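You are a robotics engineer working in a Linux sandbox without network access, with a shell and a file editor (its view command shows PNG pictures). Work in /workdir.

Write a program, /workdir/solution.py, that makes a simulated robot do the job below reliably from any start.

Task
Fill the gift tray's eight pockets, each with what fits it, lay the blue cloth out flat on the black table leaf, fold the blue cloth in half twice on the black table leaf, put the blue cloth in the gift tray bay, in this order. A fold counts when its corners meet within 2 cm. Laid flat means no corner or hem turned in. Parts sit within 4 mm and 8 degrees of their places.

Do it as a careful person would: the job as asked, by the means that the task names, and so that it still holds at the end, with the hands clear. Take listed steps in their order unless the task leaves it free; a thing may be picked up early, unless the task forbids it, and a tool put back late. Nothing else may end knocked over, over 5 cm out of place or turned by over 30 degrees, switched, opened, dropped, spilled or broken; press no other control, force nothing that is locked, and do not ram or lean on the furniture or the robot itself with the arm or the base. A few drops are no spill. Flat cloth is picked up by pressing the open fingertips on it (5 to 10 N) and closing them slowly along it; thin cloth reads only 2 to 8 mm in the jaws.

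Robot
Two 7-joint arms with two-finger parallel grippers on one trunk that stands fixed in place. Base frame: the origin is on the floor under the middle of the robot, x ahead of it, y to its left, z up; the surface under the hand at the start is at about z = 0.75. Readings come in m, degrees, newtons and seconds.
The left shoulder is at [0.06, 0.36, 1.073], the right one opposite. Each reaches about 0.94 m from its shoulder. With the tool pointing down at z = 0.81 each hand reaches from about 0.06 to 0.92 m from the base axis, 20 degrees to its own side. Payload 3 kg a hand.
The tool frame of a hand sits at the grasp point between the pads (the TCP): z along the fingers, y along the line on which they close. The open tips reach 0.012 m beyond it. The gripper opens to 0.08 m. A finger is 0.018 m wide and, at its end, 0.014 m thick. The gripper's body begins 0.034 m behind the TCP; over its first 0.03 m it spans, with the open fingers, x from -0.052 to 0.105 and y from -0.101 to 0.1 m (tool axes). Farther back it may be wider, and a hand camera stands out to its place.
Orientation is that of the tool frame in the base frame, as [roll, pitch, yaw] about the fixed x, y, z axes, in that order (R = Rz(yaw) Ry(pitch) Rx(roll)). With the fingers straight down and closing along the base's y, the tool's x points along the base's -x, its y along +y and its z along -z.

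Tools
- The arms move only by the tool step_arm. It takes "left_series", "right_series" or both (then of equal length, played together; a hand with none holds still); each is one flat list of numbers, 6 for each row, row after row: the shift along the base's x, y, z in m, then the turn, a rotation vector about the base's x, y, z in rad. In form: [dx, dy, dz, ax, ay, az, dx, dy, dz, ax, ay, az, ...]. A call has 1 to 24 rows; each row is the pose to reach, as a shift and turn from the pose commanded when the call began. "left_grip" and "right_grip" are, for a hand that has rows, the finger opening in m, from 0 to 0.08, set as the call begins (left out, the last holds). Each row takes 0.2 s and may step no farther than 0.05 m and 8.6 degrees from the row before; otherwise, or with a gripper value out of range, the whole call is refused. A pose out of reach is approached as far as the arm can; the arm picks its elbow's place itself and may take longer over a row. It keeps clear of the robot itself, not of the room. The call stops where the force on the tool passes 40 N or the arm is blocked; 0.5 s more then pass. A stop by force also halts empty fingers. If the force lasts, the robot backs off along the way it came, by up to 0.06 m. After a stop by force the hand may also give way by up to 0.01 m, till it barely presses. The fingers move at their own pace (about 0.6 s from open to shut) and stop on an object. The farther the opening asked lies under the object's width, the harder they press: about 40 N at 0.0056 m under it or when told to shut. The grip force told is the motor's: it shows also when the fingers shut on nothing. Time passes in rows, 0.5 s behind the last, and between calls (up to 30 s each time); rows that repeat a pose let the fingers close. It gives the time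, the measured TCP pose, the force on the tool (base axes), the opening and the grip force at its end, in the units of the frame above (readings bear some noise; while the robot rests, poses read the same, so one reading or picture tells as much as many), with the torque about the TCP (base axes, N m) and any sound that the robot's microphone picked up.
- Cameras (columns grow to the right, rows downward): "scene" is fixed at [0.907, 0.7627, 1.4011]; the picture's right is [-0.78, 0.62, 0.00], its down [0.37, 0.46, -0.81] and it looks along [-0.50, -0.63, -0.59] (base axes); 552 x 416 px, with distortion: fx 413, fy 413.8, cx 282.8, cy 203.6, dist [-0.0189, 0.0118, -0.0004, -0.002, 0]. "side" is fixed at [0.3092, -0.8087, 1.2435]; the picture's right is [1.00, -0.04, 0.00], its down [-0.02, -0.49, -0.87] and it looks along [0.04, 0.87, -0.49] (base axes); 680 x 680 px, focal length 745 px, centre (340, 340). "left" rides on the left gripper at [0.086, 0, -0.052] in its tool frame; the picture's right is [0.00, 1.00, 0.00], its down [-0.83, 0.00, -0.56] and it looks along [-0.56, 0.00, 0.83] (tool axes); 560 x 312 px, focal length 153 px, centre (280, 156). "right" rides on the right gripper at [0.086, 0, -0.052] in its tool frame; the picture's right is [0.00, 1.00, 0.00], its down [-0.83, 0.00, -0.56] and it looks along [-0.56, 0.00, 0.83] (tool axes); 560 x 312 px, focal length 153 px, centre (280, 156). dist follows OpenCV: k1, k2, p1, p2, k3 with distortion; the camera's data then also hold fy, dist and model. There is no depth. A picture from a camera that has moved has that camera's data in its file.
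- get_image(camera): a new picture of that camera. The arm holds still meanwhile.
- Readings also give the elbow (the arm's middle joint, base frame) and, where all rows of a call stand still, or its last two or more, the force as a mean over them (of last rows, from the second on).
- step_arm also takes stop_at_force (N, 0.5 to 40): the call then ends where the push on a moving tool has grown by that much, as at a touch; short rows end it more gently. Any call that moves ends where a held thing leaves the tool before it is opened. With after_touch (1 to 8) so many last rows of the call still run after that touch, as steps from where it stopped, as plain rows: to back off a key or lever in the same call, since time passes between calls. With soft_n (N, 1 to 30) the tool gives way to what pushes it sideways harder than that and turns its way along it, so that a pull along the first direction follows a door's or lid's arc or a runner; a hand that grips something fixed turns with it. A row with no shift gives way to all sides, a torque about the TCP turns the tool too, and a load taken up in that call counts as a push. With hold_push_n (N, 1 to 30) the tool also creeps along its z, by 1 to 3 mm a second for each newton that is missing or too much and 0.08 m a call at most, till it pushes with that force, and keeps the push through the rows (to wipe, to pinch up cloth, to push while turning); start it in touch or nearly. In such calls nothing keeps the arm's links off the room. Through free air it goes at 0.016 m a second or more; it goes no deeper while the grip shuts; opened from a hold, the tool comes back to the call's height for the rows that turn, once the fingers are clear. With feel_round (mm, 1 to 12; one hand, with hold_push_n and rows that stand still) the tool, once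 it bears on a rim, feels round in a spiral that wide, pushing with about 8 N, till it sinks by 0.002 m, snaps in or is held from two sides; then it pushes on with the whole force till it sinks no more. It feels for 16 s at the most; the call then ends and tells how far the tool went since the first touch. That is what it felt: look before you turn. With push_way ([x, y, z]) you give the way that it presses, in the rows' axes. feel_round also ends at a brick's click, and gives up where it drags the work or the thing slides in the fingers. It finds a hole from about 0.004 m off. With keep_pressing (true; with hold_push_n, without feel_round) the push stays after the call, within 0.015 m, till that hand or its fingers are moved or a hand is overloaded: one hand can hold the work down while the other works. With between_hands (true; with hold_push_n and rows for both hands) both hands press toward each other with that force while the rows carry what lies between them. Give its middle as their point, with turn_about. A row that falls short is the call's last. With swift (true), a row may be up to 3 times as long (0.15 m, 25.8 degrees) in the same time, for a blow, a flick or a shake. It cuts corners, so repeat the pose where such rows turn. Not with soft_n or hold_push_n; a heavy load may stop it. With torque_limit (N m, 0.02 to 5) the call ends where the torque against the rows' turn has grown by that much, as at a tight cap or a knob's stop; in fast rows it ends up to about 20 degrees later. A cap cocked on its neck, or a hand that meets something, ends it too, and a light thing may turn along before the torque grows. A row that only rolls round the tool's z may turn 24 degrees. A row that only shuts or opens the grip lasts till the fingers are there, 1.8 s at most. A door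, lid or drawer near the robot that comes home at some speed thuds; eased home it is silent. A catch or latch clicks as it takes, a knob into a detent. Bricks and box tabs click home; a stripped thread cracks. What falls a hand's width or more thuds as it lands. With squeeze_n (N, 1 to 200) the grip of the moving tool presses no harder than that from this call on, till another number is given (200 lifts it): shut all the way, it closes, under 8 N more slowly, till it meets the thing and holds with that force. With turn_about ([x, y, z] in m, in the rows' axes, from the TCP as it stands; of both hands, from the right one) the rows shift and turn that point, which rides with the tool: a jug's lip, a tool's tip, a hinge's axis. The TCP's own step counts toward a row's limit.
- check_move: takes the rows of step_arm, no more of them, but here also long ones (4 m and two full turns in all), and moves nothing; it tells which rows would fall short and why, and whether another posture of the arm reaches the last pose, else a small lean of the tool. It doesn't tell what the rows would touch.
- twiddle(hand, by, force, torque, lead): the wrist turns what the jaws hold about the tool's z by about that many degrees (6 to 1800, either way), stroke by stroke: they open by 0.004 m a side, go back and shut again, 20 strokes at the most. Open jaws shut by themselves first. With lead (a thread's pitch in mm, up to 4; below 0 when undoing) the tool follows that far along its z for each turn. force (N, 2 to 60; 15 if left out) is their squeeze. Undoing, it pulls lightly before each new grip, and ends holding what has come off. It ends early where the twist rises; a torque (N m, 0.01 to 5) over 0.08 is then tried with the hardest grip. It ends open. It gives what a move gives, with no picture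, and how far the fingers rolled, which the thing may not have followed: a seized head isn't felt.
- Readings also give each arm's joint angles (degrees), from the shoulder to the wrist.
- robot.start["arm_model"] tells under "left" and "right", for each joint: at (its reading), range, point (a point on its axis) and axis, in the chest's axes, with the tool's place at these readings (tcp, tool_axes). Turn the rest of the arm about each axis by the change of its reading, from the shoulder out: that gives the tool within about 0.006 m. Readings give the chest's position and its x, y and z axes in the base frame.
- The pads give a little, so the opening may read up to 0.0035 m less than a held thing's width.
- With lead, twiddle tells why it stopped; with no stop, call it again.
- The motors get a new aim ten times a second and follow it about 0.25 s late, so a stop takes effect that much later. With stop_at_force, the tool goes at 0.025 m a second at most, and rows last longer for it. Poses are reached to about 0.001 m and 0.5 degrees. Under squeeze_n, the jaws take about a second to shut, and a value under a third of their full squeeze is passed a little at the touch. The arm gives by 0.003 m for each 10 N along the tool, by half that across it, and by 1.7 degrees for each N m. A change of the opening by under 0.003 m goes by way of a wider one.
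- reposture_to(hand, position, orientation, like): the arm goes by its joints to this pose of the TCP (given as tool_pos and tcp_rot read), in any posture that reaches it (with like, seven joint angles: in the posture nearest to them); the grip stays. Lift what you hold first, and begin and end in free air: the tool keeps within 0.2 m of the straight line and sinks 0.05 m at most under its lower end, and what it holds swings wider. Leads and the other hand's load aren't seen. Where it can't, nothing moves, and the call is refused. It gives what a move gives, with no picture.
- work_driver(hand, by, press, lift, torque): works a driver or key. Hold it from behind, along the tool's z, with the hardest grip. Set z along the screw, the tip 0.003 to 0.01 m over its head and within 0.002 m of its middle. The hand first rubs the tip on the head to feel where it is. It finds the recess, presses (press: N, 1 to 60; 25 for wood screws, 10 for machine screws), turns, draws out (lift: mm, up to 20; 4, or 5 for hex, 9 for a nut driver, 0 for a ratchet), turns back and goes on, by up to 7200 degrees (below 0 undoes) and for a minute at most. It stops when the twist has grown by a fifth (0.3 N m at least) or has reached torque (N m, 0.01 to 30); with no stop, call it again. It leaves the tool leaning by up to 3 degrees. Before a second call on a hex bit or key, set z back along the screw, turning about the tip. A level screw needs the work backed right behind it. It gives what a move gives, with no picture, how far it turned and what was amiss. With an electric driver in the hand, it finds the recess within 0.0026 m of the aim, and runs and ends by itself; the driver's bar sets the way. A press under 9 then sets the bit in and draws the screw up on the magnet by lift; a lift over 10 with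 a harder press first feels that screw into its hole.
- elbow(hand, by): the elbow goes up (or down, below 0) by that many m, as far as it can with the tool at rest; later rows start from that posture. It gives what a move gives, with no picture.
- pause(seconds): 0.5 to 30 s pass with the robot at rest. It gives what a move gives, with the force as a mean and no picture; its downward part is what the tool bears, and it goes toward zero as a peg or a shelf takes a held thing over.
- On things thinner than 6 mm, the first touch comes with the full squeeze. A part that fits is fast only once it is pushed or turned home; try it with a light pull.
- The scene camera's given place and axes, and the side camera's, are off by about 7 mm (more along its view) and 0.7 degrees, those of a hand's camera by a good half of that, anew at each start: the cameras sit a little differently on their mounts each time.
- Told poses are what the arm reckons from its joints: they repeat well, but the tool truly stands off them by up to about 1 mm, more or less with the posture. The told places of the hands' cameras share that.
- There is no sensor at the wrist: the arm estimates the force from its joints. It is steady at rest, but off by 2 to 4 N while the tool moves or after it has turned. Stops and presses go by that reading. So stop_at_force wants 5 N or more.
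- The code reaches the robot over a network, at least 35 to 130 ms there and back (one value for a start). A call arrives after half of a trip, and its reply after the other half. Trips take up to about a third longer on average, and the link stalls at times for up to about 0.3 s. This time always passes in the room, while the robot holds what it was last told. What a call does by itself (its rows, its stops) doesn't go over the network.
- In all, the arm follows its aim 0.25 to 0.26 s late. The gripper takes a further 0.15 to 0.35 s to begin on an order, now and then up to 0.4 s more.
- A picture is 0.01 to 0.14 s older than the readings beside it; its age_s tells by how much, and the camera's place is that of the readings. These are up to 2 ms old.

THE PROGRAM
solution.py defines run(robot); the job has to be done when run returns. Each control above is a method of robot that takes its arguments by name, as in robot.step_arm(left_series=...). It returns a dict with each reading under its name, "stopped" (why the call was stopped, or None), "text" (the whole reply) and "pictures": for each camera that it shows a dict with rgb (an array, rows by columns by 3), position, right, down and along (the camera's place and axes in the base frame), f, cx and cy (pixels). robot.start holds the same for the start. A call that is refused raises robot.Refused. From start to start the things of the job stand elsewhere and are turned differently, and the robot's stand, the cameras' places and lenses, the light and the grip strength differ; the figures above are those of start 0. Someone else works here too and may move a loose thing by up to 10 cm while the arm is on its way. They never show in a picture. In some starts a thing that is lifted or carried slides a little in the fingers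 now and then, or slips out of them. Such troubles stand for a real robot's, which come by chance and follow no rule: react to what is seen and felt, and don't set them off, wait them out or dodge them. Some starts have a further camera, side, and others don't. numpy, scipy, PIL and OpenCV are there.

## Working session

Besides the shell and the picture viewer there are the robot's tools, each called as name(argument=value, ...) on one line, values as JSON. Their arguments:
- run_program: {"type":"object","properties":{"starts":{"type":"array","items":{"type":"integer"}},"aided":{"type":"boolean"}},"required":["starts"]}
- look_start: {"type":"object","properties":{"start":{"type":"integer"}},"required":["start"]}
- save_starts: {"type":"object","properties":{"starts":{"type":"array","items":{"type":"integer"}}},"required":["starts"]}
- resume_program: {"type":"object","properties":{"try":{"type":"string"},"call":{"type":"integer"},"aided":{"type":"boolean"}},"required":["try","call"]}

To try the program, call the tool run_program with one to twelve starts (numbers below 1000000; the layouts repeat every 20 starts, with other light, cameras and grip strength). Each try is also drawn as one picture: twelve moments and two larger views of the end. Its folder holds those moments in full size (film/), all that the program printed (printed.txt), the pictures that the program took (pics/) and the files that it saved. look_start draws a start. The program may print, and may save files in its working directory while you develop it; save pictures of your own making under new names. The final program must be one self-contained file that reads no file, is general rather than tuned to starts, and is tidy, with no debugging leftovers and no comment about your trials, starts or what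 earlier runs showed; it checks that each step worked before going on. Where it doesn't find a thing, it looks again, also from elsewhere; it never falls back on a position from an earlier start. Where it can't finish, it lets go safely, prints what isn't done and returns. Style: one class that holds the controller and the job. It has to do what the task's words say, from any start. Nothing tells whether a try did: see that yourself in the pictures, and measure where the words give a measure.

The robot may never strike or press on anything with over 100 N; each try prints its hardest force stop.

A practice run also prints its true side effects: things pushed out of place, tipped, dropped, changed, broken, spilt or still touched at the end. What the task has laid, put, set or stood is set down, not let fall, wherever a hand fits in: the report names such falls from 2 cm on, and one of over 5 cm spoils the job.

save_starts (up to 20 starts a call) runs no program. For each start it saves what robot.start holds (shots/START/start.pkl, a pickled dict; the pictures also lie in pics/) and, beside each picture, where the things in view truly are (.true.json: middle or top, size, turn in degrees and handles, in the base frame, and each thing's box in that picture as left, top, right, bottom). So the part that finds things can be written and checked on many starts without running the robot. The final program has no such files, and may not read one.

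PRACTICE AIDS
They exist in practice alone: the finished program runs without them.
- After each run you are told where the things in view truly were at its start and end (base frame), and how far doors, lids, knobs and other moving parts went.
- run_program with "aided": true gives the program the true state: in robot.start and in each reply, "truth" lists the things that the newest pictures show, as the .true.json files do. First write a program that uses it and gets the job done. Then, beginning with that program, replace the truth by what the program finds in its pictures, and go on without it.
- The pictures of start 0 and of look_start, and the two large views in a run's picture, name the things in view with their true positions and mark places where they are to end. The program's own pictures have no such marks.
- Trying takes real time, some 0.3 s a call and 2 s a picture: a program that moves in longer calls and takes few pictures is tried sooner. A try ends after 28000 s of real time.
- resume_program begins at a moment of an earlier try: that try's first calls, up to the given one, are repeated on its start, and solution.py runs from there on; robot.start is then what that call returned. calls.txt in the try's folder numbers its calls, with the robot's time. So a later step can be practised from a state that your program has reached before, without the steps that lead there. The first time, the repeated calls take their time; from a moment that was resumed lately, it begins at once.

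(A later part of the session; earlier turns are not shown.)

```bash
cd /workdir; python3 fs.py 109 | sed -E 's/tilts \[0, 0, 0, 0, 0, 0, 0, 0\]/T0/; s/\| [0-9]+@[0-9]+ S\[[^|]*\| apex/| apex/; s/Traceback.*//' | cut -c1-620;  for d in runs/109*; do awk -v n=${d: -3} '/NOTE fold_again/{f=1; printf "%s ",n} f&&/squeeze_n/{match($0,/g0\.[0-9]*/); printf "%s%d ", $4, substr($0,RSTART+1,RLENGTH-1)*10000+.5} f&&/^SEE/{print $3,$NF; f=0}' $d/log.txt; done; tail -1 runs/109_start185/log.txt | tail -c 200
```

```text
== 109_start180 101@359 ?[155,229] z53 [114,118,188,103] [228,119,1] | 
  D.36D.52D.49D.51D.52D.42D.37D.54D.84q.84q.83i.94bFFFF[344,324,21]b.94F[344,334,13]bFFFFFF[347,337,10]b.94F[343,337,9]bFF[343,337,9] | 141@843 s [-61,-59,-49,-58] t [-127,-119,127,109] | no pinch @853 [0.035, 0.04] | 142@859 s [-60,-61,-53,-59] t [-124,-119,127,107] | no pinch @869 [0.035, 0.04] | 143@875 s [-61,-61,-54,-60] t [-125,-120,127,108] | 144@901 S[128,133] z19 s [5,-10,-10,14] t [-1,1,-4,5] MAX 26 | 145@910 ?[127,136] z19 s [-6,9,6,-9] t [-1,4,8,-10] MAX 27 | apex 26 | bay 146 @925 [-3 -6] y0 [129 134] a154 in100 MAX 25 | T0 2749 
== 109_start181 112@430 ?[124,197] z49 [99,61,102,114] [158,61,3] | 
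  D.35D.38D.38D.88q.89q.89i.76D.9q.92q.93i.76D.81q.8q.83i.84q.84i.85q.89i.94b.94FFFFF[345,342,5] | 146@800 s [-61,-59,-58,-60] t [120,-121,-124,121] | no pinch @810 [0.0349, 0.0398] | 147@816 s [-60,-55,-57,-60] t [119,-118,-123,122] | 149@854 ?[136,149] z25 [14,38,16,63] [51,50,7] | 150@856 ?[136,149] z25 [14,38,16,63] [51,50,7] | tilts [0, 0, 0, 0, 0, 180, 0, 0] 2283 
== 109_start182 101@432 ?[147,242] z51 [102,156,206,120] [249,135,2] | 
  D.76D.8q.8q.81i.87q.87i.87q.87i.9D.9q.94qFFFFF[345,340,6] | 120@655 s [-58,-58,-56,-56] t [-121,-122,124,117] | 122@682 S[129,130] z16 s [9,-3,-7,1] t [-4,4,-1,2] MAX 17 | apex 40 | bay 124 @705 [-2 3] y-10 [130 135] a158 in100 MAX 22 | T0 1645 | toppled scr 88 127 @725 | print 0.098 | print 0.227 | stood scr 0 133 @745 
== 109_start184 80@287 ?[153,188] z53 [118,64,109,128] [178,61,2] | 
  D.41D.36Da192D.5D.52DFFFFF[344,340,8] | 102@532 s [-52,-57,-58,-57] t [127,118,-121,-119] | 104@559 S[127,134] z17 s [-9,7,5,-5] t [1,-4,-2,4] MAX 18 | apex 26 | bay 106 @582 [2 0] y-6 [130 135] a153 in100 MAX 19 | T0 1774 | toppled pad 81 109 @601 | print 0.106 | print 0.132 | stood pad 0 116 @623 
== 109_start185 71@260 ?[153,230] z47 [104,132,209,94] [232,125,1] | 
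  D.89q.91iFFFFF[347,346,2] | 79@358 s [-59,-61,-60,-58] t [125,123,-123,-124] | 81@391 S[128,129] z14 s [-2,-2,6,0] t [-2,0,-2,3] MAX 9 | apex 29 | bay 83 @418 [-1 2] y-7 [128 136] a157 in100 MAX 13 | T0 1133 | toppled scr 88 86 @438 | print 0.065 | print 0.219 | stood scr 0 92 @458 | pockets()                                  ~~~~~~~~~~~~~~^^   File "/workdir/devlog.py", line 40, in w     try: r=f(*a,**kw)       
== 109_start187 70@251 ?[131,220] z52 [106,98,171,108] [203,114,2] | 
  D.66D.88q.89q.93i.95b.93.94FFFF[343,342,13]bFF[342,344,12]bFFFF[341,346,13] | 92@498 s [-57,-58,-53,-60] t [-121,-122,123,122] | no pinch @509 [0.0349, 0.0397] | 93@515 s [-57,-57,-56,-59] t [-122,-122,123,121] | 95@548 S[129,135] z22 s [13,-7,-8,3] t [-7,7,4,-4] MAX 24 | 96@556 ?[129,136] z22 s [-13,10,8,-5] t [-8,3,5,0] MAX 26 | apex 24 | bay 97 @571 [2 1] y0 [135 137] a159 in100 MAX 25 | T0 1686 | toppled gel 82 100 @590 | print 0.134 | print 0.327 | stood gel 0 106 @610 
== 109_start188 86@310 ?[173,230] z54 [112,110,208,170] [220,143,20] | 
  D.56D.92q.93iFFFFF[347,340,7] | 97@441 s [-57,-59,-60,-59] t [123,119,-124,-122] | no pinch @451 [0.035, 0.0399] | 98@457 s [-58,-59,-60,-59] t [124,119,-124,-123] | no pinch @467 [0.035, 0.0399] | 99@473 s [-59,-58,-59,-60] t [123,118,-124,-123] | 101@500 ?[147,158] z30 [51,25,75,5] [74,52,12] | 102@502 ?[146,159] z30 [51,25,75,5] [74,52,12] | 
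  D.48D.68D.92q.92q.93iFFFFF[345,343,3] | 117@678 s [-59,-57,-56,-60] t [119,117,-127,-126] | 119@712 S[129,131] z16 s [-6,-3,-1,9] t [0,3,-1,-3] MAX 15 | apex 24 | bay 121 @736 [-6 3] y-17 [128 142] a157 in100 MAX 23 | 122@754 ?[138,170] z28 [117,33,55,127] [84,38,12] | 123@756 ?[138,169] z28 [117,33,55,127] [84,38,12] | T0 2184 
== 109_start190 83@302 ?[154,185] z51 [112,69,134,117] [180,86,11] | 
  Da169D.41D.51D.47D(p@437).63D.85q.87q.91i.92.89.95F[337,330,21].99b.95.97b.97FF[339,344,17] | 109@628 s [-54,-60,-58,-54] t [117,-120,-123,120] | 111@667 S[128,135] z23 s [-5,16,-4,-7] t [6,-7,-3,6] MAX 31 | apex 45 | bay 113 @690 [-4 -6] y2 [126 137] a149 in100 MAX 29 | T0 2004 
== 109_start192 89@308 ?[162,205] z52 [114,83,196,123] [197,136,2] | 
  D.34D(p@361).44D.75D.9q.9i.92bFFFFFFFF[342,340,10] | 109@553 s [-55,-59,-58,-60] t [-124,-116,119,122] | 111@581 S[128,130] z24 s [-4,12,-1,-8] t [4,-1,0,-2] MAX 21 | apex 38 | bay 113 @604 [-3 -4] y1 [127 130] a150 in100 MAX 18 | tilts [1, 0, 0, 0, 0, 0, 0, 0] 1755 | toppled scr 88 116 @623 | print 0.081 | print 0.142 | stood scr 88 123 @645 | print 0.167 | print 0.034 | stood scr 0 131 @670 | pockets()                                  ~~~~~~~~~~~~~~^^   File "/workdir/devlog.py", line 40, in w     try: r=f(*a,**kw)       
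== 109_start195 80@256 ?[179,188] z47 [103,95,212,105] [198,141,1] | 
  D.86q.88iFFFFF[347,344,1] | 88@356 s [-61,-46,-55,-59] t [124,115,-125,-123] | 89@384 S[128,131] z13 s [-3,-1,9,-4] t [-6,4,1,0] MAX 14 | apex 35 | bay 91 @407 [ 3 -4] y1 [126 132] a145 in100 MAX 16 | T0 1099 | toppled gel 82 94 @427 | print 0.137 | print 0.332 | stood gel 0 100 @447 
== 109_start197 92@442 ?[161,214] z55 [106,106,191,106] [212,116,2] | 
  D.42D.73D.92qF[335,332,14]qFFFFF[340,345,14] | 105@616 s [-58,-60,-61,-61] t [-125,117,120,-123] | no pinch @626 [0.035, 0.04] | 106@632 s [-59,-61,-61,-59] t [-125,118,120,-121] | 108@665 ?[142,147] z23 s [-17,1,0,17] t [5,4,7,-14] MAX 40 | 109@667 ?[143,146] z23 s [-17,1,0,17] t [5,4,7,-14] MAX 40 | 
  D.32D.91q.91q.93iFFFFF[334,344,13] | 122@817 s [-53,-59,-60,-62] t [-126,117,117,-124] | 124@851 ?[134,141] z24 s [-19,-1,3,15] t [15,2,-7,-10] MAX 44 | 125@853 ?[133,141] z24 s [-19,-1,3,15] t [15,2,-7,-10] MAX 44 | T0 2341 
== 109_start198 59@205 ?[146,213] z48 [91,121,205,74] [211,110,1] | 
  D.78DFFFFF[344,346,7] | 69@322 s [-64,-44,-61,-59] t [122,127,-113,-124] | 71@361 S[128,134] z25 s [-8,-2,15,-5] t [-5,11,-8,3] MAX 26 | 72@369 ?[128,136] z25 s [-2,11,-14,4] t [9,-2,-11,4] MAX 27 | apex 35 | bay 73 @384 [ -1 -10] y1 [129 130] a150 in100 MAX 21 | T0 1015 | toppled scr 88 76 @404 | print 0.077 | print 0.187 | stood scr 0 82 @424 | pockets()                                  ~~~~~~~~~~~~~~^^   File "/workdir/devlog.py", line 40, in w     try: r=f(*a,**kw)       
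180 l20 STRIP [1,1,6,7]
180 l20 STRIP [1,1,6,8]
180 l27 l22 r29 r25 SQUARE 26
181 l20 STRIP [10,10,6,1]
181 l27 l23 r0 r0 r23 r23 ? -:1.2
182 l34 l22 r34 r25 SQUARE 17
184 l29 l24 r32 r27 SQUARE 18
185 l34 l24 r22 r39 r35 SQUARE 9
187 l19 STRIP [14,2,4,5]
187 l30 l21 r18 r32 r26 SQUARE 24
188 l21 STRIP [1,8,4,1]
188 l18 STRIP [1,8,4,1]
188 l28 l21 r248 r21 ? -:0.1
188 l46 l24 r24 r35 r32 SQUARE 15
190 l33 l33 r21 r21 r36 r30 SQUARE 31
192 l32 l24 r32 r24 SQUARE 21
195 l32 l25 r35 r30 SQUARE 14
197 l20 STRIP [1,1,2,4]
197 l32 l30 r20 r90 r30 ? 40
197 l28 l28 r20 r30 r28 ? 44
198 l64 l61 r0 r0 r20 r17 SQUARE 26
   self.pack(name)     ~~~~~~~~~^^^^^^   File "/workdir/devlog.py", line 149, in pack     if len(n)>4: raise RuntimeError('topple')                  ^^^^^^^^^^^^^^^^^^^^^^^^^^^^ RuntimeError: topple 
```

```bash
cd /workdir; cut -c1-330 exp4.py | head -70; cat tmp/sol_q4.py | cut -c1-200
```

```text
from devlog import *
from exp3 import pop,begin
def pr(g,label):
    g.look('right'); t=g.robot.T['blue cloth']; q=np.array(t['own_corners']); m=g.measured('right')[0]
    o=g.to_own(np.r_[m[:2],TABLE,g.pose['right'][3],0],q)*1e3
    log('NOTE',label,g.robot.n-1,round(g.gap('right')*1e4),*[str(a).replace(' ','') for a in o.T.round().astype(int).tolist()],'MAX',round(np.linalg.norm(q[:,None]-q,axis=2).max()*1e3))
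def apex(g,d=.018,op=.06,push=7):
    c=g.see_cloth(); A=g.corners(c,0)[1]; out=g.bearing(A-c.middle)
    ok=g.pinch({'right':np.r_[A-d*g.heading(out),TOUCH,out,0]},op); pr(g,'pin'); g.d=d
    return ok
def ship(g,way=-45,steps=((.2,.2),(.15,.16),(.09,.13),(.045,.08),(.02,.03),(0,.004))):
    p=g.pose['right']; L=.177-g.d
    g.go('right',*[np.r_[p[:2]-b*g.heading(p[3]),TOUCH+z,p[3],0] for b,z in((0,.04),(.03,.12),(.08,.2))],step=.015,rest=2); pr(g,'hang')
    way=g.wrap(g.tray[3]+45,way,90); mid=g.to_base(g.tray,(0,BAY_Y,0))[:2]; end=mid+(.09-g.d)*g.heading(way)
    P=[np.r_[end-b*g.heading(way),TOUCH+TRAY_FLOOR+z,way,0] for b,z in steps]
    g.go('right',P[0]+[0,0,.02,0,0],step=.02,rest=4); g.go('right',*P,step=.015); pr(g,'landed'); g.let_go(['right']); g.see_bay(); pr(g,'bay')
def low(g,z=.035,h0=-75,d=.018,op=.06,x0=-.06):
    c=g.see_cloth(); mid=g.to_base(g.tray,(0,BAY_Y,0))[:2]; out=g.bearing(g.corners(c,0)[1]-c.middle)
    c=g.slide(c,(c.middle,0),(np.r_[mid[0]+x0,g.tray_corners()[:,1].max()+.11],h0-out))
    A=g.corners(c,h0-45)[1]; out=g.bearing(A-c.middle)
    if not g.pinch({'right':np.r_[A-d*g.heading(out),TOUCH,out,0]},op): return
    pr(g,'pin'); way=g.wrap(g.tray[3]+45,-45,90); end=mid+(.092-d)*g.heading(way); p=g.pose['right']
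    g.go('right',g.at_height(p,TOUCH+z),np.r_[mid+[-.025,0],TOUCH+z,-60,0],step=.012); pr(g,'mid')
    g.go('right',np.r_[end-[.04,-.01],TOUCH+.02,way,0],np.r_[end,TOUCH+TRAY_FLOOR+.004,way,0],step=.012); pr(g,'landed'); g.let_go(['right']); g.see_bay()
def old(g,push=0,**k):
    c=g.see_cloth(); g.take_folded(c,push); pr(g,'pin')
    lo=g.lower
    def l(*a,**kw): r=lo(*a,**kw); pr(g,'way'); return r
    g.lower=l; g.tow(); g.let_go(['right']); g.see_bay()
def f2(g,op,seq,up,push=7,off=0,crease=False):
    """seq: list of (hands, gap)"""
    def take(P):
        P={h:p+np.r_[off*g.heading(P['right'][3]-90),0,0,0] for h,p in P.items()}
        assert g.press(P,op,push)
        for hs,gap in seq:
            g.stay([h for h in HANDS if h[0] in hs],rest=1,hold_push_n=push,grip=gap,squeeze_n=200)
        probe(g,'ridge')
        if up: g.level(HANDS,TOUCH+up,step=.004)
        return g.nip(HANDS)
    ld=g.land
    def land(h):
        probe(g,'pinched'); x,y,z,b=h.station; h.station[2]=g.pose['right'][2]; g.carry(h,(x,y,TOUCH+.15,b),step=.015,rest=2); probe(g,'hang'); return ld(h)
    g.take_middle,g.land=take,land
    g.fold_again(g.see_cloth()); g.see_cloth()
def legs(g,label):
    g.look('right'); q=np.array(g.robot.T['blue cloth']['own_corners']); o=g.to_own(np.r_[g.pose['right'][:2],TABLE,g.pose['right'][3]-90,0],q)*1e3
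    log('NOTE',label,g.robot.n-1,[round(g.gap(h)*1e4) for h in HANDS],*[str(a).replace(' ','') for a in o.T[:2].round().astype(int).tolist()])
def f3(g,take):
    ld=g.land
    def land(h):
        legs(g,'pinched'); x,y,z,b=h.station; h.station[2]=g.pose['right'][2]; g.carry(h,(x,y,TOUCH+.15,b),step=.015,rest=2); probe(g,'hang'); return ld(h)
    g.take_middle,g.land=lambda P:take(g,P),land
    g.fold_again(g.see_cloth()); g.see_cloth()
def tent(g,P,op=.035,ups=((0,0),(.012,0),(.025,0),(.025,-15),(.01,0)),z=.005):
    g.pinch({'left':P['left']},op); g.go('right',g.at_height(P['right'],TOUCH+.012),grip=.07)
    for u,l in ups:
        g.go('left',g.at_height(P['left'],TOUCH+.002+u)+[0,0,0,0,l],step=.005,rest=1); legs(g,f'up{u}')
    g.level(['right'],TOUCH+z,step=.004); return g.nip(['right'])
def tent2(g,P,op=.035,ups=(.027,.012),z=.005,wide=.07):
    if not g.pinch({'left':P['left']},op): return False
    g.go('right',g.at_height(P['right'],TOUCH+.012),grip=wide)
    g.go('left',*[g.at_height(P['left'],TOUCH+u) for u in ups],step=.005,rest=1)
    g.level(['right'],TOUCH+z,step=.004); return g.nip(['right'])
def f4(g,crease=True,**k):
    ld=g.land; H=[]
    def land(h):
        H.append(h); legs(g,'pinched'); x,y,z,b=h.station; g.carry(h,(x,y,TOUCH+.15,b),step=.015,rest=2); probe(g,'hang'); r=ld(h); probe(g,'landed'); return r
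    g.take_middle,g.land=lambda P:tent2(g,P,**k),land
    lg=g.let_go
    if crease: g.let_go=lambda hs:g.press_crease(H[0])
import sys; sys.path.insert(0,'/workdir')
from exp4 import *
def run(robot):
    line=pop(); log('NOTE',line); run,code=line.split(' ',1); g=begin(robot,run)
    try: exec(code,{**globals(),'g':g})
    except Exception: log('NOTE',traceback.format_exc().replace('\n',' ')[-400:]); print('EXC')
```

```bash
cd /workdir && ls src && wc -l src/*.py && cat sol_cyc.py && cat ed.py
```

```text
a_head.py
b_geom.py
c_move.py
d_see.py
e_find.py
f_parts.py
g_cloth_see.py
h_cloth.py
z_run.py
   90 src/a_head.py
   55 src/b_geom.py
  115 src/c_move.py
  215 src/d_see.py
  145 src/e_find.py
  366 src/f_parts.py
  118 src/g_cloth_see.py
  480 src/h_cloth.py
   28 src/z_run.py
 1612 total
import sys; sys.path.insert(0,'/workdir')
from devlog import *
def run(robot):
    t=time.time(); g=instrument(watch(make(robot,CQ)))
    lf=g.choose_hem
    def ch(*a):
        if time.time()-t>2000: raise RuntimeError('time')
        return lf(*a)
    g.choose_hem=ch
    qt=g.iron
    def it(*a):
        if time.time()-t>2100: raise RuntimeError('time')
        return qt(*a)
    g.iron=it
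    sv=g.survey
    def survey(*a):
        if g.spot is not None or time.time()-t>1300: raise RuntimeError('survey')
        return sv(*a)
    g.survey=survey
    try:
        g.run(); log('NOTE tilts',[g.robot.T[n].get('tilt',0) for n in PARTS],round(time.time()-t))
        if time.time()-t<2000 and len(g.packed)==8: topple(g,('screw vial','gel pot','screw vial','pad pot')[g.count%4])
    except Exception: log('NOTE',traceback.format_exc().replace('\n',' ')[-400:]); print('EXC')
    print(len(g.packed),round(time.time()-t),g.robot.calls)
import glob
def rep(a,b,n=1):
    hits=[f for f in glob.glob('/workdir/src/*.py') if a in open(f).read()]
    assert len(hits)==1,(a,hits); s=open(hits[0]).read(); assert s.count(a)==n,(a,s.count(a)); open(hits[0],'w').write(s.replace(a,b))
def method(name,text):
    import re
    for f in glob.glob('/workdir/src/*.py'):
        s=open(f).read(); m=re.search(r'^(    @staticmethod\n)?    def '+name+r'\(.*?(?=^    (?:def |@|# -)|^def |\Z)',s,re.S|re.M)
        if m:
            open(f,'w').write(s[:m.start()]+(text.strip('\n')+'\n\n' if text else '')+s[m.end():]); return
    raise KeyError(name)
```

```bash
cd /workdir && cat src/h_cloth.py
```

```text
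    # ------------------------------------------------------------------ holding the cloth

    def level(self, hands, z, **options):
        return self.move({hand: [self.at_height(self.pose[hand], z)] for hand in hands}, **options)

    def stay(self, hands, **options):
        return self.move({hand: [self.pose[hand]] for hand in hands}, **options)

    def press(self, poses, opening, push):
        """Sets the fingertips on the cloth at these poses and presses them down."""
        if not self.travel({hand: self.at_height(pose, TOUCH + 0.05) for hand, pose in poses.items()}, grip=opening):
            return False
        self.level(poses, TOUCH + 0.006, step=0.005, stop_at_force=10)
        for _ in range(3):
            self.stay(poses, rest=3, hold_push_n=push)
            if all(abs(self.reading[hand + "_force"][2] - push) < 3 for hand in poses):
                break
        return all(np.linalg.norm((self.pose[hand] - pose)[:3]) < 0.02 for hand, pose in poses.items())

    def pinch(self, poses, opening, least=ONE_PLY):
        """Pinches the cloth up at these poses. If a hand gets too little of it, all let go again."""
        if self.press(poses, opening, 7):
            self.stay(poses, rest=1, hold_push_n=7, grip=0, squeeze_n=7.5)
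            if min(map(self.gap, poses)) > least:
                self.stay(poses, rest=1, hold_push_n=4, grip=0, squeeze_n=30)
                if self.has_cloth(poses):
                    return True
            self.smooth_out(poses, opening)
        self.level(poses, TRAVEL, step=0.02)
        return False

    def has_cloth(self, hands):
        return all(ONE_PLY < self.gap(hand) < 0.014 for hand in hands)

    def let_go(self, hands):
        """Eases the fingers apart, and opens them wider once their tips are off the cloth."""
        self.stay(hands, grip=0.016)
        self.move({hand: [self.pose[hand] + HOVER / 4] for hand in hands}, grip=0.045, rest=2)
        self.level(hands, TRAVEL, step=0.02)
        return True

    def press_crease(self, hold):
        """Lets go of a crease, tips it over ahead with the finger behind it, and presses it flat."""
        self.stay(hold.hands, grip=0.02)
        start, ahead = hold.station, self.heading(hold.station[3] - 90)
        self.carry(hold, *(np.r_[start[:2] + far * ahead, TOUCH + z, start[3]] for far, z in ((0.02, 0.013), (0.03, 0.006))), step=0.008)
        self.stay(hold.hands, rest=3, hold_push_n=7)
        self.level(hold.hands, TRAVEL, step=0.02)
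        return True

    def smooth_out(self, hands, opening=0.042, draw=0.0):
        """Lets go by opening the fingers while they press, which undoes the pleat, and draws the cloth ahead."""
        self.stay(hands, rest=2, hold_push_n=5)
        self.stay(hands, rest=1, hold_push_n=5, grip=opening)
        if draw:
            self.move({hand: [self.pose[hand] + [draw, 0, 0, 0, 0]] for hand in hands}, step=0.006, hold_push_n=5)
        self.level(hands, TRAVEL, step=0.02)
        return True

    def abreast(self, hold, station):
        """The poses of the holding hands, back to back about a station (x, y, z, bearing from right to left)."""
        bearing = station[3]
        return {hand: np.r_[station[:2] + SIDE[hand] * hold.span / 2 * self.heading(bearing), station[2],
                            (bearing - 180, hold.lean) if hand == "left" else (bearing, 0)] for hand in hold.hands}

    def carry(self, hold, *stations, step=0.02, **options):
        """Takes the hands through these stations. Tells whether they got there with the cloth."""
        way = []
        for station in stations:
            turns = int(abs(station[3] - hold.station[3]) / 7) + 2
            way += [self.abreast(hold, at) for at in np.linspace(hold.station, station, turns)[1:]]
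            hold.station = np.array(station, float)
        if self.move({hand: [poses[hand] for poses in way] for hand in hold.hands}, step=step, **options):
            return self.has_cloth(hold.hands)
        hold.station[:3] = np.mean([self.pose[hand][:3] for hand in hold.hands], 0)
        return False

    def lift(self, hold):
        x, y, z, bearing = hold.station
        return self.carry(hold, (x, y, max(z, TOUCH + hold.hang - 0.02), bearing), step=0.015)

    def slope(self, hold, end, bearing):
        """The stations of a landing that begins gently, so that the hanging cloth comes to trail behind the hands."""
        steps = ((0.22, hold.hang + 0.035), (0.21, hold.hang + 0.012), (0.13, hold.hang - 0.01), (0.09, hold.hang - 0.03),
                 (0.03, SKIM), (0, hold.low))
        return [np.r_[end - back * self.heading(bearing - 90), TOUCH + z, bearing] for back, z in steps]

    def swing_down(self, hold, *slopes):
        """Lifts the cloth and lands it along the first of these slopes that the arms can follow at ease."""
        stations = min(slopes, key=lambda slope: round(max(self.strain(hand, pose) for station in slope
                                                           for hand, pose in self.abreast(hold, station).items()), 1))
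        self.lift(hold)
        self.carry(hold, self.at_height(hold.station, stations[0][2] + 0.03), stations[0] + [0, 0, 0.03, 0], rest=4)
        return self.has_cloth(hold.hands) and self.carry(hold, *stations)

    def draw_on(self, hold, end):
        """Lowers the hanging cloth in front of the leaf and draws it on over the edge, which irons it.
        Close to the robot there is room for the hem alone."""
        edge, shoulder, skim = self.leaf[0] - LEAF[0] / 2, self.shoulder("left"), TOUCH + SKIM
        x = edge - np.clip((edge - STAND) / 4, 0.02, 0.035)
        y = min(end[1], shoulder[1] - 0.11 - np.sqrt(max(0, 0.27 ** 2 - (x - shoulder[0]) ** 2)))
        way = (x, y, skim, 90), (edge, y, skim, 90), (edge + 0.045, (y + end[1]) / 2, skim, 90)
        if x < STAND + 0.05:
            way = (x, y, TOUCH + 0.205, 90), (x + 0.06, y, TOUCH + 0.15, 90), (*(end - [0.05, 0]), skim, 90)
        return (self.lift(hold) and self.carry(hold, (x, y, TOUCH + hold.hang + 0.03, 90), rest=2)
                and self.carry(hold, *way, (*end, skim, 90)))

    def put_back(self):
        """Sets the cloth down on the leaf if a hand still holds it."""
        hands = [hand for hand in HANDS if self.has_cloth([hand])]
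        if not hands:
            return
        self.cloth_at = self.spot
        self.level(HANDS, TABLE + 0.37, step=0.03)
        back = self.spot[0] - np.mean([self.pose[hand][0] for hand in hands])
        self.move({hand: [self.pose[hand] + [back, 0, 0, 0, 0]] for hand in HANDS}, step=0.03)
        hand = hands[-1]
        self.stay(set(HANDS) - {hand}, grip=0.04)
        self.make_room(hand)
        way = [np.r_[self.spot + [0, 0.07 + y * SIDE[hand]], z, -45 * SIDE[hand], 0]
               for y, z in ((-0.17, TABLE + 0.37), (-0.17, TABLE + 0.33), (0.15, TOUCH + SKIM), (0.18, TOUCH + 0.006))]
        if self.go(hand, *way, step=0.025) or self.pose[hand][0] > self.leaf[0] - 0.1:
            self.go(hand, self.at_height(self.pose[hand], TOUCH + 0.006), stop_at_force=10)
            self.smooth_out([hand])

    # ------------------------------------------------------------------ laying the cloth flat

    def choose_hem(self, cloth, ironed):
        """The two tips that most likely end one hem, for the left and the right hand. A side that is ironed lies best."""
        choices = []
        for right, left in permutations(cloth.tips, 2):
            length = (left.index - right.index) % len(cloth.outline) * 0.001
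            chord = left.place - right.place
            span = chord + CORNER_INSET * (self.heading(left.inward) - self.heading(right.inward))
            cost = min(right.doubt, 4) + min(left.doubt, 4) + self.chance.uniform(0, 0.8)
            cost += np.interp(length, (0.26, 0.3, 0.5), (0, 2.5, 6))
            cost += np.interp(np.linalg.norm(chord), (0.27, 0.31), (0, 6))
            cost += np.interp(np.linalg.norm(span), (0.08, 0.11, 0.125, 0.17), (12, 8, 1.5, 0))
            cost -= sum(8 * ((left.place + right.place) / 2 - cloth.middle) @ self.heading(side) for side in ironed[:1])
            choices.append((cost, left, right))
        return min(choices, key=lambda choice: choice[0])[1:]

    def slide(self, cloth, *way):
        """Presses on the cloth and takes it along a way of (place of its middle, turn). Returns its shape afterward."""
        depth = 0.001 * ndimage.distance_transform_edt(cloth.mask) - np.linalg.norm(cloth.spots - cloth.middle, axis=2) / 2
        pivot = cloth.spots.reshape(-1, 2)[depth.argmax()]
        hand = "left" if pivot[1] > 0.12 and self.strain("left", np.r_[pivot, TRAVEL, -45, 0]) < 0.3 else "right"
        turn = way[-1][1]
        yaw = self.wrap(-turn, self.bearing(self.spot - self.shoulder(hand)[:2]) - 45 * SIDE[hand] - turn / 2, 180)
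        self.make_room(hand)
        if self.press({hand: np.r_[pivot, TOUCH, yaw, 0]}, np.clip(max(cloth.size[0] - 0.09, 2 * depth.max() - 0.06), 0.03, 0.08), 6):
            self.go(hand, *(np.r_[self.to_base(np.r_[place, self.pose[hand][2], to, 0], np.r_[pivot - cloth.middle, 0]), yaw + to, 0]
                            for place, to in way), step=0.01, hold_push_n=7)
        self.level([hand], TRAVEL, step=0.02)
        self.cloth_at = self.pose[hand][:2]
        return self.see_cloth()

    def arrange(self, cloth, tips):
        """Turns and slides the cloth till the two tips lie abreast on the far side of the work spot. Returns them, or None."""
        goal = self.spot + [CLOTH / 2 - 0.025, 0]
        for _ in range(4):
            left, right = (tip.place for tip in tips)
            turn, middle = self.wrap(90 - self.bearing(left - right)), (left + right) / 2
            if abs(turn) < 25 and np.linalg.norm(middle - goal) < 0.08 and max(left[0], right[0]) < goal[0] + 0.035:
                return tips
            turned = self.axes(np.r_[0, 0, 0, turn, 0])[:2, :2]
            way = [(self.spot + CLEAR, 0), (self.spot + CLEAR, turn)] if abs(turn) > 25 else []
            before, cloth = cloth, self.slide(cloth, *way, (goal - turned @ (middle - cloth.middle), turn))
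            tips = [self.find_tip(cloth, cloth.middle + turned @ (tip.place - before.middle), tip.inward + turn) for tip in tips]
        return None

    def stroke(self, right, left, *ways):
        """Presses on the flat cloth at two places and takes them through each (middle, turn, more span) together."""
        hold = Record(hands=HANDS, span=np.linalg.norm(left - right), lean=0)
        span, bearing = hold.span, self.bearing(left - right)
        if self.press(self.abreast(hold, np.r_[(left + right) / 2, TOUCH, bearing]), 0.02, 5):
            way = []
            for middle, turn, more in ways:
                hold.span = span + more
                way.append(self.abreast(hold, np.r_[middle, TOUCH, bearing + turn]))
            self.move({hand: [self.at_height(poses[hand], self.pose[hand][2]) for poses in way] for hand in HANDS},
                      step=0.015 if len(way) > 1 else 0.004, hold_push_n=5)
        self.level(HANDS, TRAVEL, step=0.02)
        self.cloth_at = ways[-1][0]
        return self.see_cloth()

    def quarter_turn(self, cloth, turn):
        """Turns the spread cloth by about 90 degrees either way, with a hand near each end of a diagonal."""
        start = self.wrap(cloth.yaw + 45, 90 - turn / 2, 90)
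        reach = 0.11 * self.heading(np.clip(start, 40, 140))
        return self.stroke(cloth.middle - reach, cloth.middle + reach, *((self.spot + CLEAR, to, 0) for to in np.linspace(0, turn, 14)))

    def iron(self, cloth):
        """Slides the near side of the cloth out over the leaf's edge and back, which draws it flat."""
        turn = self.wrap(-cloth.yaw, 0, 90)
        out = np.array([self.leaf[0] - LEAF[0] / 2 + 0.035, self.spot[1]])
        return self.slide(cloth, (self.spot, turn), (out, turn), (out, turn), (out, turn), (self.spot + [0.01, 0], turn))

    def brush(self, cloth, corner=None):
        """Holds the cloth down with one hand while the other lays that corner, or a turned-in one, over and presses it flat."""
        tips, short = self.corner_tips(cloth)
        if corner is None and short.max() < BLUNT:
            return cloth
        corner = short.argmax() if corner is None else corner
        crease = np.linalg.norm(tips[corner] - cloth.centre)
        way, end = (tips[corner] - cloth.centre) / crease, crease + short[corner] - 0.016
        hand = "left" if way[1] > 0 else "right"
        cloth = self.slide(cloth, (self.spot - 0.05 * way, 0))
        station = np.r_[cloth.centre, TOUCH, self.bearing(SIDE[hand] * way)]
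        if self.press(self.abreast(Record(hands=HANDS, span=0.18, lean=0), station), 0.004, 5):
            self.stay([OTHER[hand]], rest=2, hold_push_n=8, keep_pressing=True)
            for far in sorted({min(crease, end), end}):
                self.level([hand], TOUCH + 0.003)
                self.go(hand, np.r_[cloth.centre + far * way, self.pose[hand][2:]], step=0.006)
                self.stay([hand], rest=7, hold_push_n=7)
        self.level(HANDS, TRAVEL, step=0.02, grip=0.02)
        return self.see_cloth()

    def take_hem(self, cloth, tips, opening):
        """Pinches both tips, deeper and wider each time that a hand stays empty. Returns the hold, or None."""
        for deeper, wider in ((0, 0), (0.008, 0.008), (0, 0.024)):
            tips = self.arrange(cloth, tips)
            if not tips:
                break
            left, right = (tip.place + (CORNER_INSET + deeper) * self.heading(tip.inward) for tip in tips)
            station = np.r_[(left + right) / 2, TOUCH, min(self.bearing(left - right), 110)]
            hold = Record(hands=HANDS, span=max(np.linalg.norm(left - right), 0.135), lean=0, hang=CLOTH, station=station)
            if self.pinch(self.line_up(hold, opening), opening + wider):
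                return hold
            cloth = self.see_cloth()
            tips = [self.find_tip(cloth, tip.place, tip.inward) for tip in tips]
        return None

    def drape(self, cloth, tips, opening):
        """Lifts the cloth by two tips, draws it taut between them and lays it out on the work spot.
        Opposite corners, which stay slack, are no use."""
        hold = self.take_hem(cloth, tips, opening)
        if not (hold and self.lift(hold) and self.carry(hold, np.r_[self.spot, hold.station[2] + 0.04, 90])):
            return False
        hold.span = CLOTH
        slack = self.carry(hold, hold.station, step=0.004, stop_at_force=6)
        if slack and max(tip.doubt for tip in tips) < 3:
            return False
        hold.span = self.pose["left"][1] - self.pose["right"][1] - 0.008
        end, self.cloth_at = self.spot + [0.085, 0], self.spot
        if not self.draw_on(hold, end):
            return False
        self.level(HANDS, TOUCH + 0.002, step=0.006)
        return self.smooth_out(HANDS, draw=0.02)

    def worst_side(self, cloth, ironed):
        """The way that the side of a nearly flat cloth faces where the most is missing, sparing those ironed already."""
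        gaps = cloth.spots[~cloth.mask & (self.outside(cloth.spots, cloth.centre, cloth.size, cloth.yaw) < 0)] - cloth.centre
        missing = {}
        for side, size in zip(cloth.yaw + np.arange(0, 360, 90), np.tile(cloth.size, 2)):
            area = (gaps @ self.heading(side) > size / 2 - 0.04).sum() * 1e-6 + max(0, CLOTH + 0.003 - size) * CLOTH / 2
            missing[side] = area / 4 ** sum(abs(self.wrap(side - done)) < 45 for done in ironed)
        return max(missing, key=missing.get)

    def lay_flat(self):
        """Drapes the cloth by one hem after another, then irons what is still turned in. Returns its shape.
        Cloth that stays doubled is pinched narrowly, which takes the top ply alone."""
        cloth, ironed, stalled = self.see_cloth(), [], 0
        for _ in range(ROUNDS):
            if self.is_flat(cloth):
                return cloth
            if len(ironed) < 4 and self.is_spread(cloth):
                turn = self.wrap(180 - self.worst_side(cloth, ironed))
                for _ in range(round(abs(turn) / 90)):
                    cloth = self.quarter_turn(cloth, 90 * np.sign(turn))
                ironed = [side + turn for side in ironed] + [180]
                for smooth, least in ((self.iron, 0), (self.brush, 0.92), (self.stretch, 0.91)):
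                    if self.is_spread(cloth) and cloth.area > least * CLOTH ** 2 and not self.is_flat(cloth):
                        cloth = smooth(cloth)
            else:
                area = cloth.area
                if not self.drape(cloth, self.choose_hem(cloth, ironed), 0.028 if stalled % 3 else 0.04):
                    self.put_back()
                cloth, ironed = self.see_cloth(), [180]
                stalled = stalled + 1 if cloth.area < min(1.1 * area, 0.6 * CLOTH ** 2) else 0
        raise RuntimeError("the cloth does not lie flat")

    # ------------------------------------------------------------------ folding and packing the cloth

    def line_up(self, hold, opening):
        """Returns the poses for a pinch at the hold's station. Hands that come close line up apart and close in above it."""
        above = self.at_height(hold.station, TRAVEL)
        if hold.span < 0.18:
            self.travel(self.abreast(Record(**{**vars(hold), "span": 0.24}), above), grip=opening)
            self.move({hand: [pose] for hand, pose in self.abreast(hold, above).items()}, step=0.015)
        return self.abreast(hold, hold.station)

    def nip(self, hands, least=ONE_PLY):
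        """Shuts the fingers gently, and firmly if they got enough cloth. Tells whether they hold it."""
        self.stay(hands, grip=0, squeeze_n=7.5)
        return min(map(self.gap, hands)) > least and self.stay(hands, grip=0, squeeze_n=30) and self.has_cloth(hands)

    def take_middle(self, poses):
        """Pinches the strip's closed edge and lifts it till both plies stand in a ridge for the hand at the hems."""
        if not self.pinch({"left": poses["left"]}, 0.035, TWO_PLIES):
            return False
        for lift, level, least in ((0.033, 0.006, TWO_PLIES), (0.045, 0.004, TWO_PLIES), (0.06, 0.002, ONE_PLY)):
            self.go("right", self.at_height(poses["right"], TOUCH + lift / 2), grip=0.07)
            self.level(["left"], TOUCH + lift, step=0.005, rest=2)
            self.level(["left"], TOUCH + 0.016, step=0.005, rest=1)
            self.level(["right"], TOUCH + level, step=0.004)
            if self.nip(["right"], least) and max(map(self.gap, HANDS)) < 0.006:
                return True
            self.stay(["right"], grip=0.07)
        self.level(["left"], TOUCH + 0.002, step=0.005)
        return not self.smooth_out(["left"])

    def stretch(self, cloth):
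        """Strokes the flat cloth out along its shorter diagonal till it lies smooth and square.
        Where a diagonal stays short, a corner stands up. Returns the cloth's shape."""
        for strokes_left in range(4, -1, -1):
            if not self.is_spread(cloth):
                break
            tips, short = self.corner_tips(cloth)
            ends = min([0, 2], [3, 1], key=lambda pair: np.linalg.norm(tips[pair[1]] - tips[pair[0]]))
            right, left = tips[ends]
            length = np.linalg.norm(left - right)
            if length > DIAGONAL - (0.0015 if strokes_left else 0.004) or short.max() > BLUNT + 0.003:
                break
            if strokes_left:
                inset = 0.045 * (left - right) / length
                cloth = self.stroke(right + inset, left - inset, ((left + right) / 2, 0, DIAGONAL + 0.002 - length))
            else:
                cloth = self.brush(self.brush(cloth, ends[0]), ends[1])
        return cloth

    def fold_once(self, cloth):
        """Lifts the flat cloth by its middle line and lays it down doubled, aslant for the next fold."""
        corners = self.corner_tips(cloth)[0]
        bearing = self.bearing((-1, 1, 1, -1) @ corners)
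        middle = corners.mean(0) + 0.002 * self.heading(bearing + 90)
        hold = Record(hands=HANDS, span=CLOTH - 0.045, lean=0, hang=0.11, low=0.012, station=np.r_[middle, TOUCH, bearing])
        slopes = [self.slope(hold, self.spot + [0.03, y], 135) for y in (0.08, 0.06, 0.04, 0.02)]
        return self.pinch(self.abreast(hold, hold.station), 0.033) and self.swing_down(hold, *slopes) and self.press_crease(hold)

    def fold_again(self, strip):
        """Lifts both plies of the strip by its middle and lays it down doubled, with the new crease ahead."""
        corners = self.corners(strip, -45)
        bearing = self.bearing(corners[0] - corners[3]) + 90
        middle = corners[::3].mean(0) + 0.061 * self.heading(bearing) + 0.0025 * self.heading(bearing + 90)
        hold = Record(hands=HANDS, span=0.102, lean=-16, hang=0.11, low=0.008, station=np.r_[middle, TOUCH, bearing])
        done = self.take_middle(self.line_up(hold, 0.04)) and self.land(hold) and self.let_go(HANDS)
        if not any(self.has_cloth([hand]) for hand in HANDS):
            self.level(HANDS, TRAVEL)
            hold.span = 0.24
            self.carry(hold, self.at_height(hold.station, TRAVEL))
        return done

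    def land(self, hold):
        end = np.array([max(self.spot[0] + 0.06, STAND + 0.27), self.spot[1]])
        return self.swing_down(hold, self.slope(hold, end - [0, 0.05], 90), self.slope(hold, end, 120))

    def fold(self):
        """Lays the cloth flat and folds it twice, afresh if a fold comes out crooked. Returns its shape."""
        for _ in range(5):
            cloth = self.stretch(self.lay_flat())
            for step, was, wanted in ((self.fold_once, self.is_flat, self.is_strip), (self.fold_again, self.is_strip, self.is_square)):
                for _ in range(3):
                    if was(cloth):
                        if not step(cloth):
                            self.put_back()
                        cloth = self.see_cloth()
                if not wanted(cloth):
                    break
            else:
                return cloth
        raise RuntimeError("the folds came out crooked")

    def take_folded(self, cloth, apex):
        """Slides the folded cloth up to the tray and grips the corner where its creases meet, which now points that way.
        The fingertips sweep in from both sides just over the leaf, so that the plies keep their places."""
        start = self.way_in()[0]
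        start[0] = np.clip(start[0], self.leaf[0] - 0.085, self.leaf[0] + 0.06)
        turn = self.wrap(start[3] - self.wrap(cloth.yaw + 45, apex, 90))
        cloth = self.slide(cloth, (cloth.middle, 0), (start[:2], turn))
        corner = self.corners(cloth, start[3] - 45)[1]
        apex = self.bearing(corner - cloth.middle)
        if self.travel({"right": self.towing_pose(np.r_[corner - APEX_INSET * self.heading(apex), 0.015, apex])}, grip=0.06):
            self.level(["right"], TOUCH + 0.001, step=0.005, stop_at_force=10)
            self.level(["right"], TOUCH - 0.005, step=0.0005, stop_at_force=5)
            self.level(["right"], self.measured("right")[0][2] + 0.0006)
            if self.nip(["right"]):
                return True
        return not self.let_go(["right"])

    def bay(self):
        return self.to_base(self.tray, (0, BAY_Y, 0))[:2]

    def way_in(self):
        """The folded cloth's way into the bay, as (x, y, height, bearing of its corner): first where its middle
        starts, then where the corner is drawn. It comes in aslant, from the side that is clear of the slender vial."""
        way = self.wrap(self.tray[3], -90, 90)
        side = np.sign((self.seat("screw vial")[:2] - self.bay()) @ self.heading(way + 90))
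        rim, end = ((self.tray_corners() - self.bay()) @ self.heading(way)).min(), CLOTH / 4 - APEX_INSET / np.sqrt(2)
        if rim > -0.12:
            steps = [(rim - 0.11, -0.06, 0, 18), (0, -0.025, 0.035, 32), (end - 0.01, end - 0.04, 0.02, 45)]
        else:
            steps = [(rim - 0.11, -0.085, 0, 5), (rim + 0.12, -0.07, 0.055, 10), (0, -0.025, 0.05, 32), (end - 0.01, end - 0.04, 0.035, 45)]
        return [np.r_[self.bay() + far * self.heading(way) + side * aside * self.heading(way + 90), z, way + side * turn]
                for far, aside, z, turn in steps + [(end, end, TRAY_FLOOR + 0.004, 45)]]

    def towing_pose(self, step):
        """The right hand's pose at a step of the way into the bay, turned so that the wrist can follow it to the end."""
        last = self.way_in()[-1][3]
        return np.r_[self.in_reach("right", step[:2], 0.29), TOUCH + step[2], step[3] + self.wrap(last, 0, 180) - last, 0]

    def tow(self):
        """Draws the folded cloth by its corner over the rim and into the bay. It never hangs, so no ply drops out."""
        poses = [self.towing_pose(step) for step in self.way_in()[1:]]
        poses.insert(0, self.at_height(self.pose["right"], poses[0][2]))
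        return all(self.lower("right", pose, step=0.012) and self.has_cloth(["right"]) for pose in poses)

    def tray_corners(self):
        return self.to_base(self.tray, self.box(*np.outer(TRAY / 2, (-1, 1)), (0,)))[:, :2]

    def choose_spot(self):
        """The spot on the leaf for the work on the cloth: before the robot, and clear of the tray."""
        self.spot = self.cloth_at = np.array([self.leaf[0] - 0.02, max(0, self.tray_corners()[:, 1].max() + CLOTH / 2 + 0.04)])

    def see_bay(self):
        """Looks down on the tray. Returns spots round the bay, and how bright blue they are."""
        self.make_room("right")
        for _ in range(3):
            self.travel({"right": self.lookout("right", self.to_base(self.tray, (0, BAY_Y / 2, 0)), 0.24)}, grip=0.08, rest=1)
            view = self.look("right")
            pose = self.spot_tray(view, self.tray)
            if pose is not None and self.fit_tray([view], pose, reaches=(2,))[1] > 0.5:
                self.tray = pose
                spots = self.grid(self.bay(), (0.36, 0.5), 0.001)
                blue = view.rgb[..., 1] * (self.likeness(view, CLOTH_COLOUR) + self.likeness(view, TRAY_COLOUR) > 0.5)
                return spots, self.chart(view, blue, spots, TABLE + TRAY_FLOOR + 0.004)
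            self.find_tray()
        raise RuntimeError("the gift tray's bay was not found")

    def settle_in_bay(self, bare):
        """Slides the cloth in if it lies over the bay's rim. Tells whether it lies in the bay with its folds intact;
        if it does not, it is taken back to the work spot."""
        for tries_left in (2, 1, 0):
            spots, shades = self.see_bay()
            middle = self.bay()
            covered = self.blob(shades > 1.3 * bare, self.outside(spots, self.tray, TRAY, self.tray[3]) < 0)
            if covered.sum() < 4000:
                return False
            cloth = self.trace(covered, spots)
            inside = np.mean(self.outside(spots[covered], middle, BAY, self.tray[3]) < 0.003)
            if inside > 0.99 and self.is_square(cloth, 0.003):
                return True
            start = self.hand_pose("right", np.r_[self.in_reach("right", cloth.middle, 0.28), TOUCH + 0.012], 0)
            if not (tries_left and 0.6 < inside <= 0.99):
                break
            if self.press({"right": start}, 0.04, 5):
                self.go("right", self.pose["right"] + np.r_[middle - cloth.middle, 0, self.wrap(self.tray[3] - cloth.yaw, 0, 90), 0],
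                        step=0.005, hold_push_n=5)
            self.level(["right"], TRAVEL)
        any(self.pinch({"right": start}, opening) for opening in (0.04, 0.05, 0.06))
        self.put_back()
        return False

    def pack_cloth(self):
        """Folds the cloth and lays it in the bay, afresh if it comes undone on the way."""
        self.choose_spot()
        spots, shades = self.see_bay()
        bare, cloth = np.median(shades[self.outside(spots, self.bay(), BAY, self.tray[3]) < -0.01]), None
        for _ in range(6):
            if cloth is None or not self.is_square(cloth):
                cloth, apex = self.fold(), 60
            if self.take_folded(cloth, apex):
                self.tow()
                self.let_go(["right"])
            self.cloth_at, apex = self.pose["right"][:2] + [0, 0.07], self.wrap(self.pose["right"][3], -90, 180)
            if self.settle_in_bay(bare):
                return
            cloth = self.see_cloth()
        raise RuntimeError("the cloth could not be laid in the bay")
```

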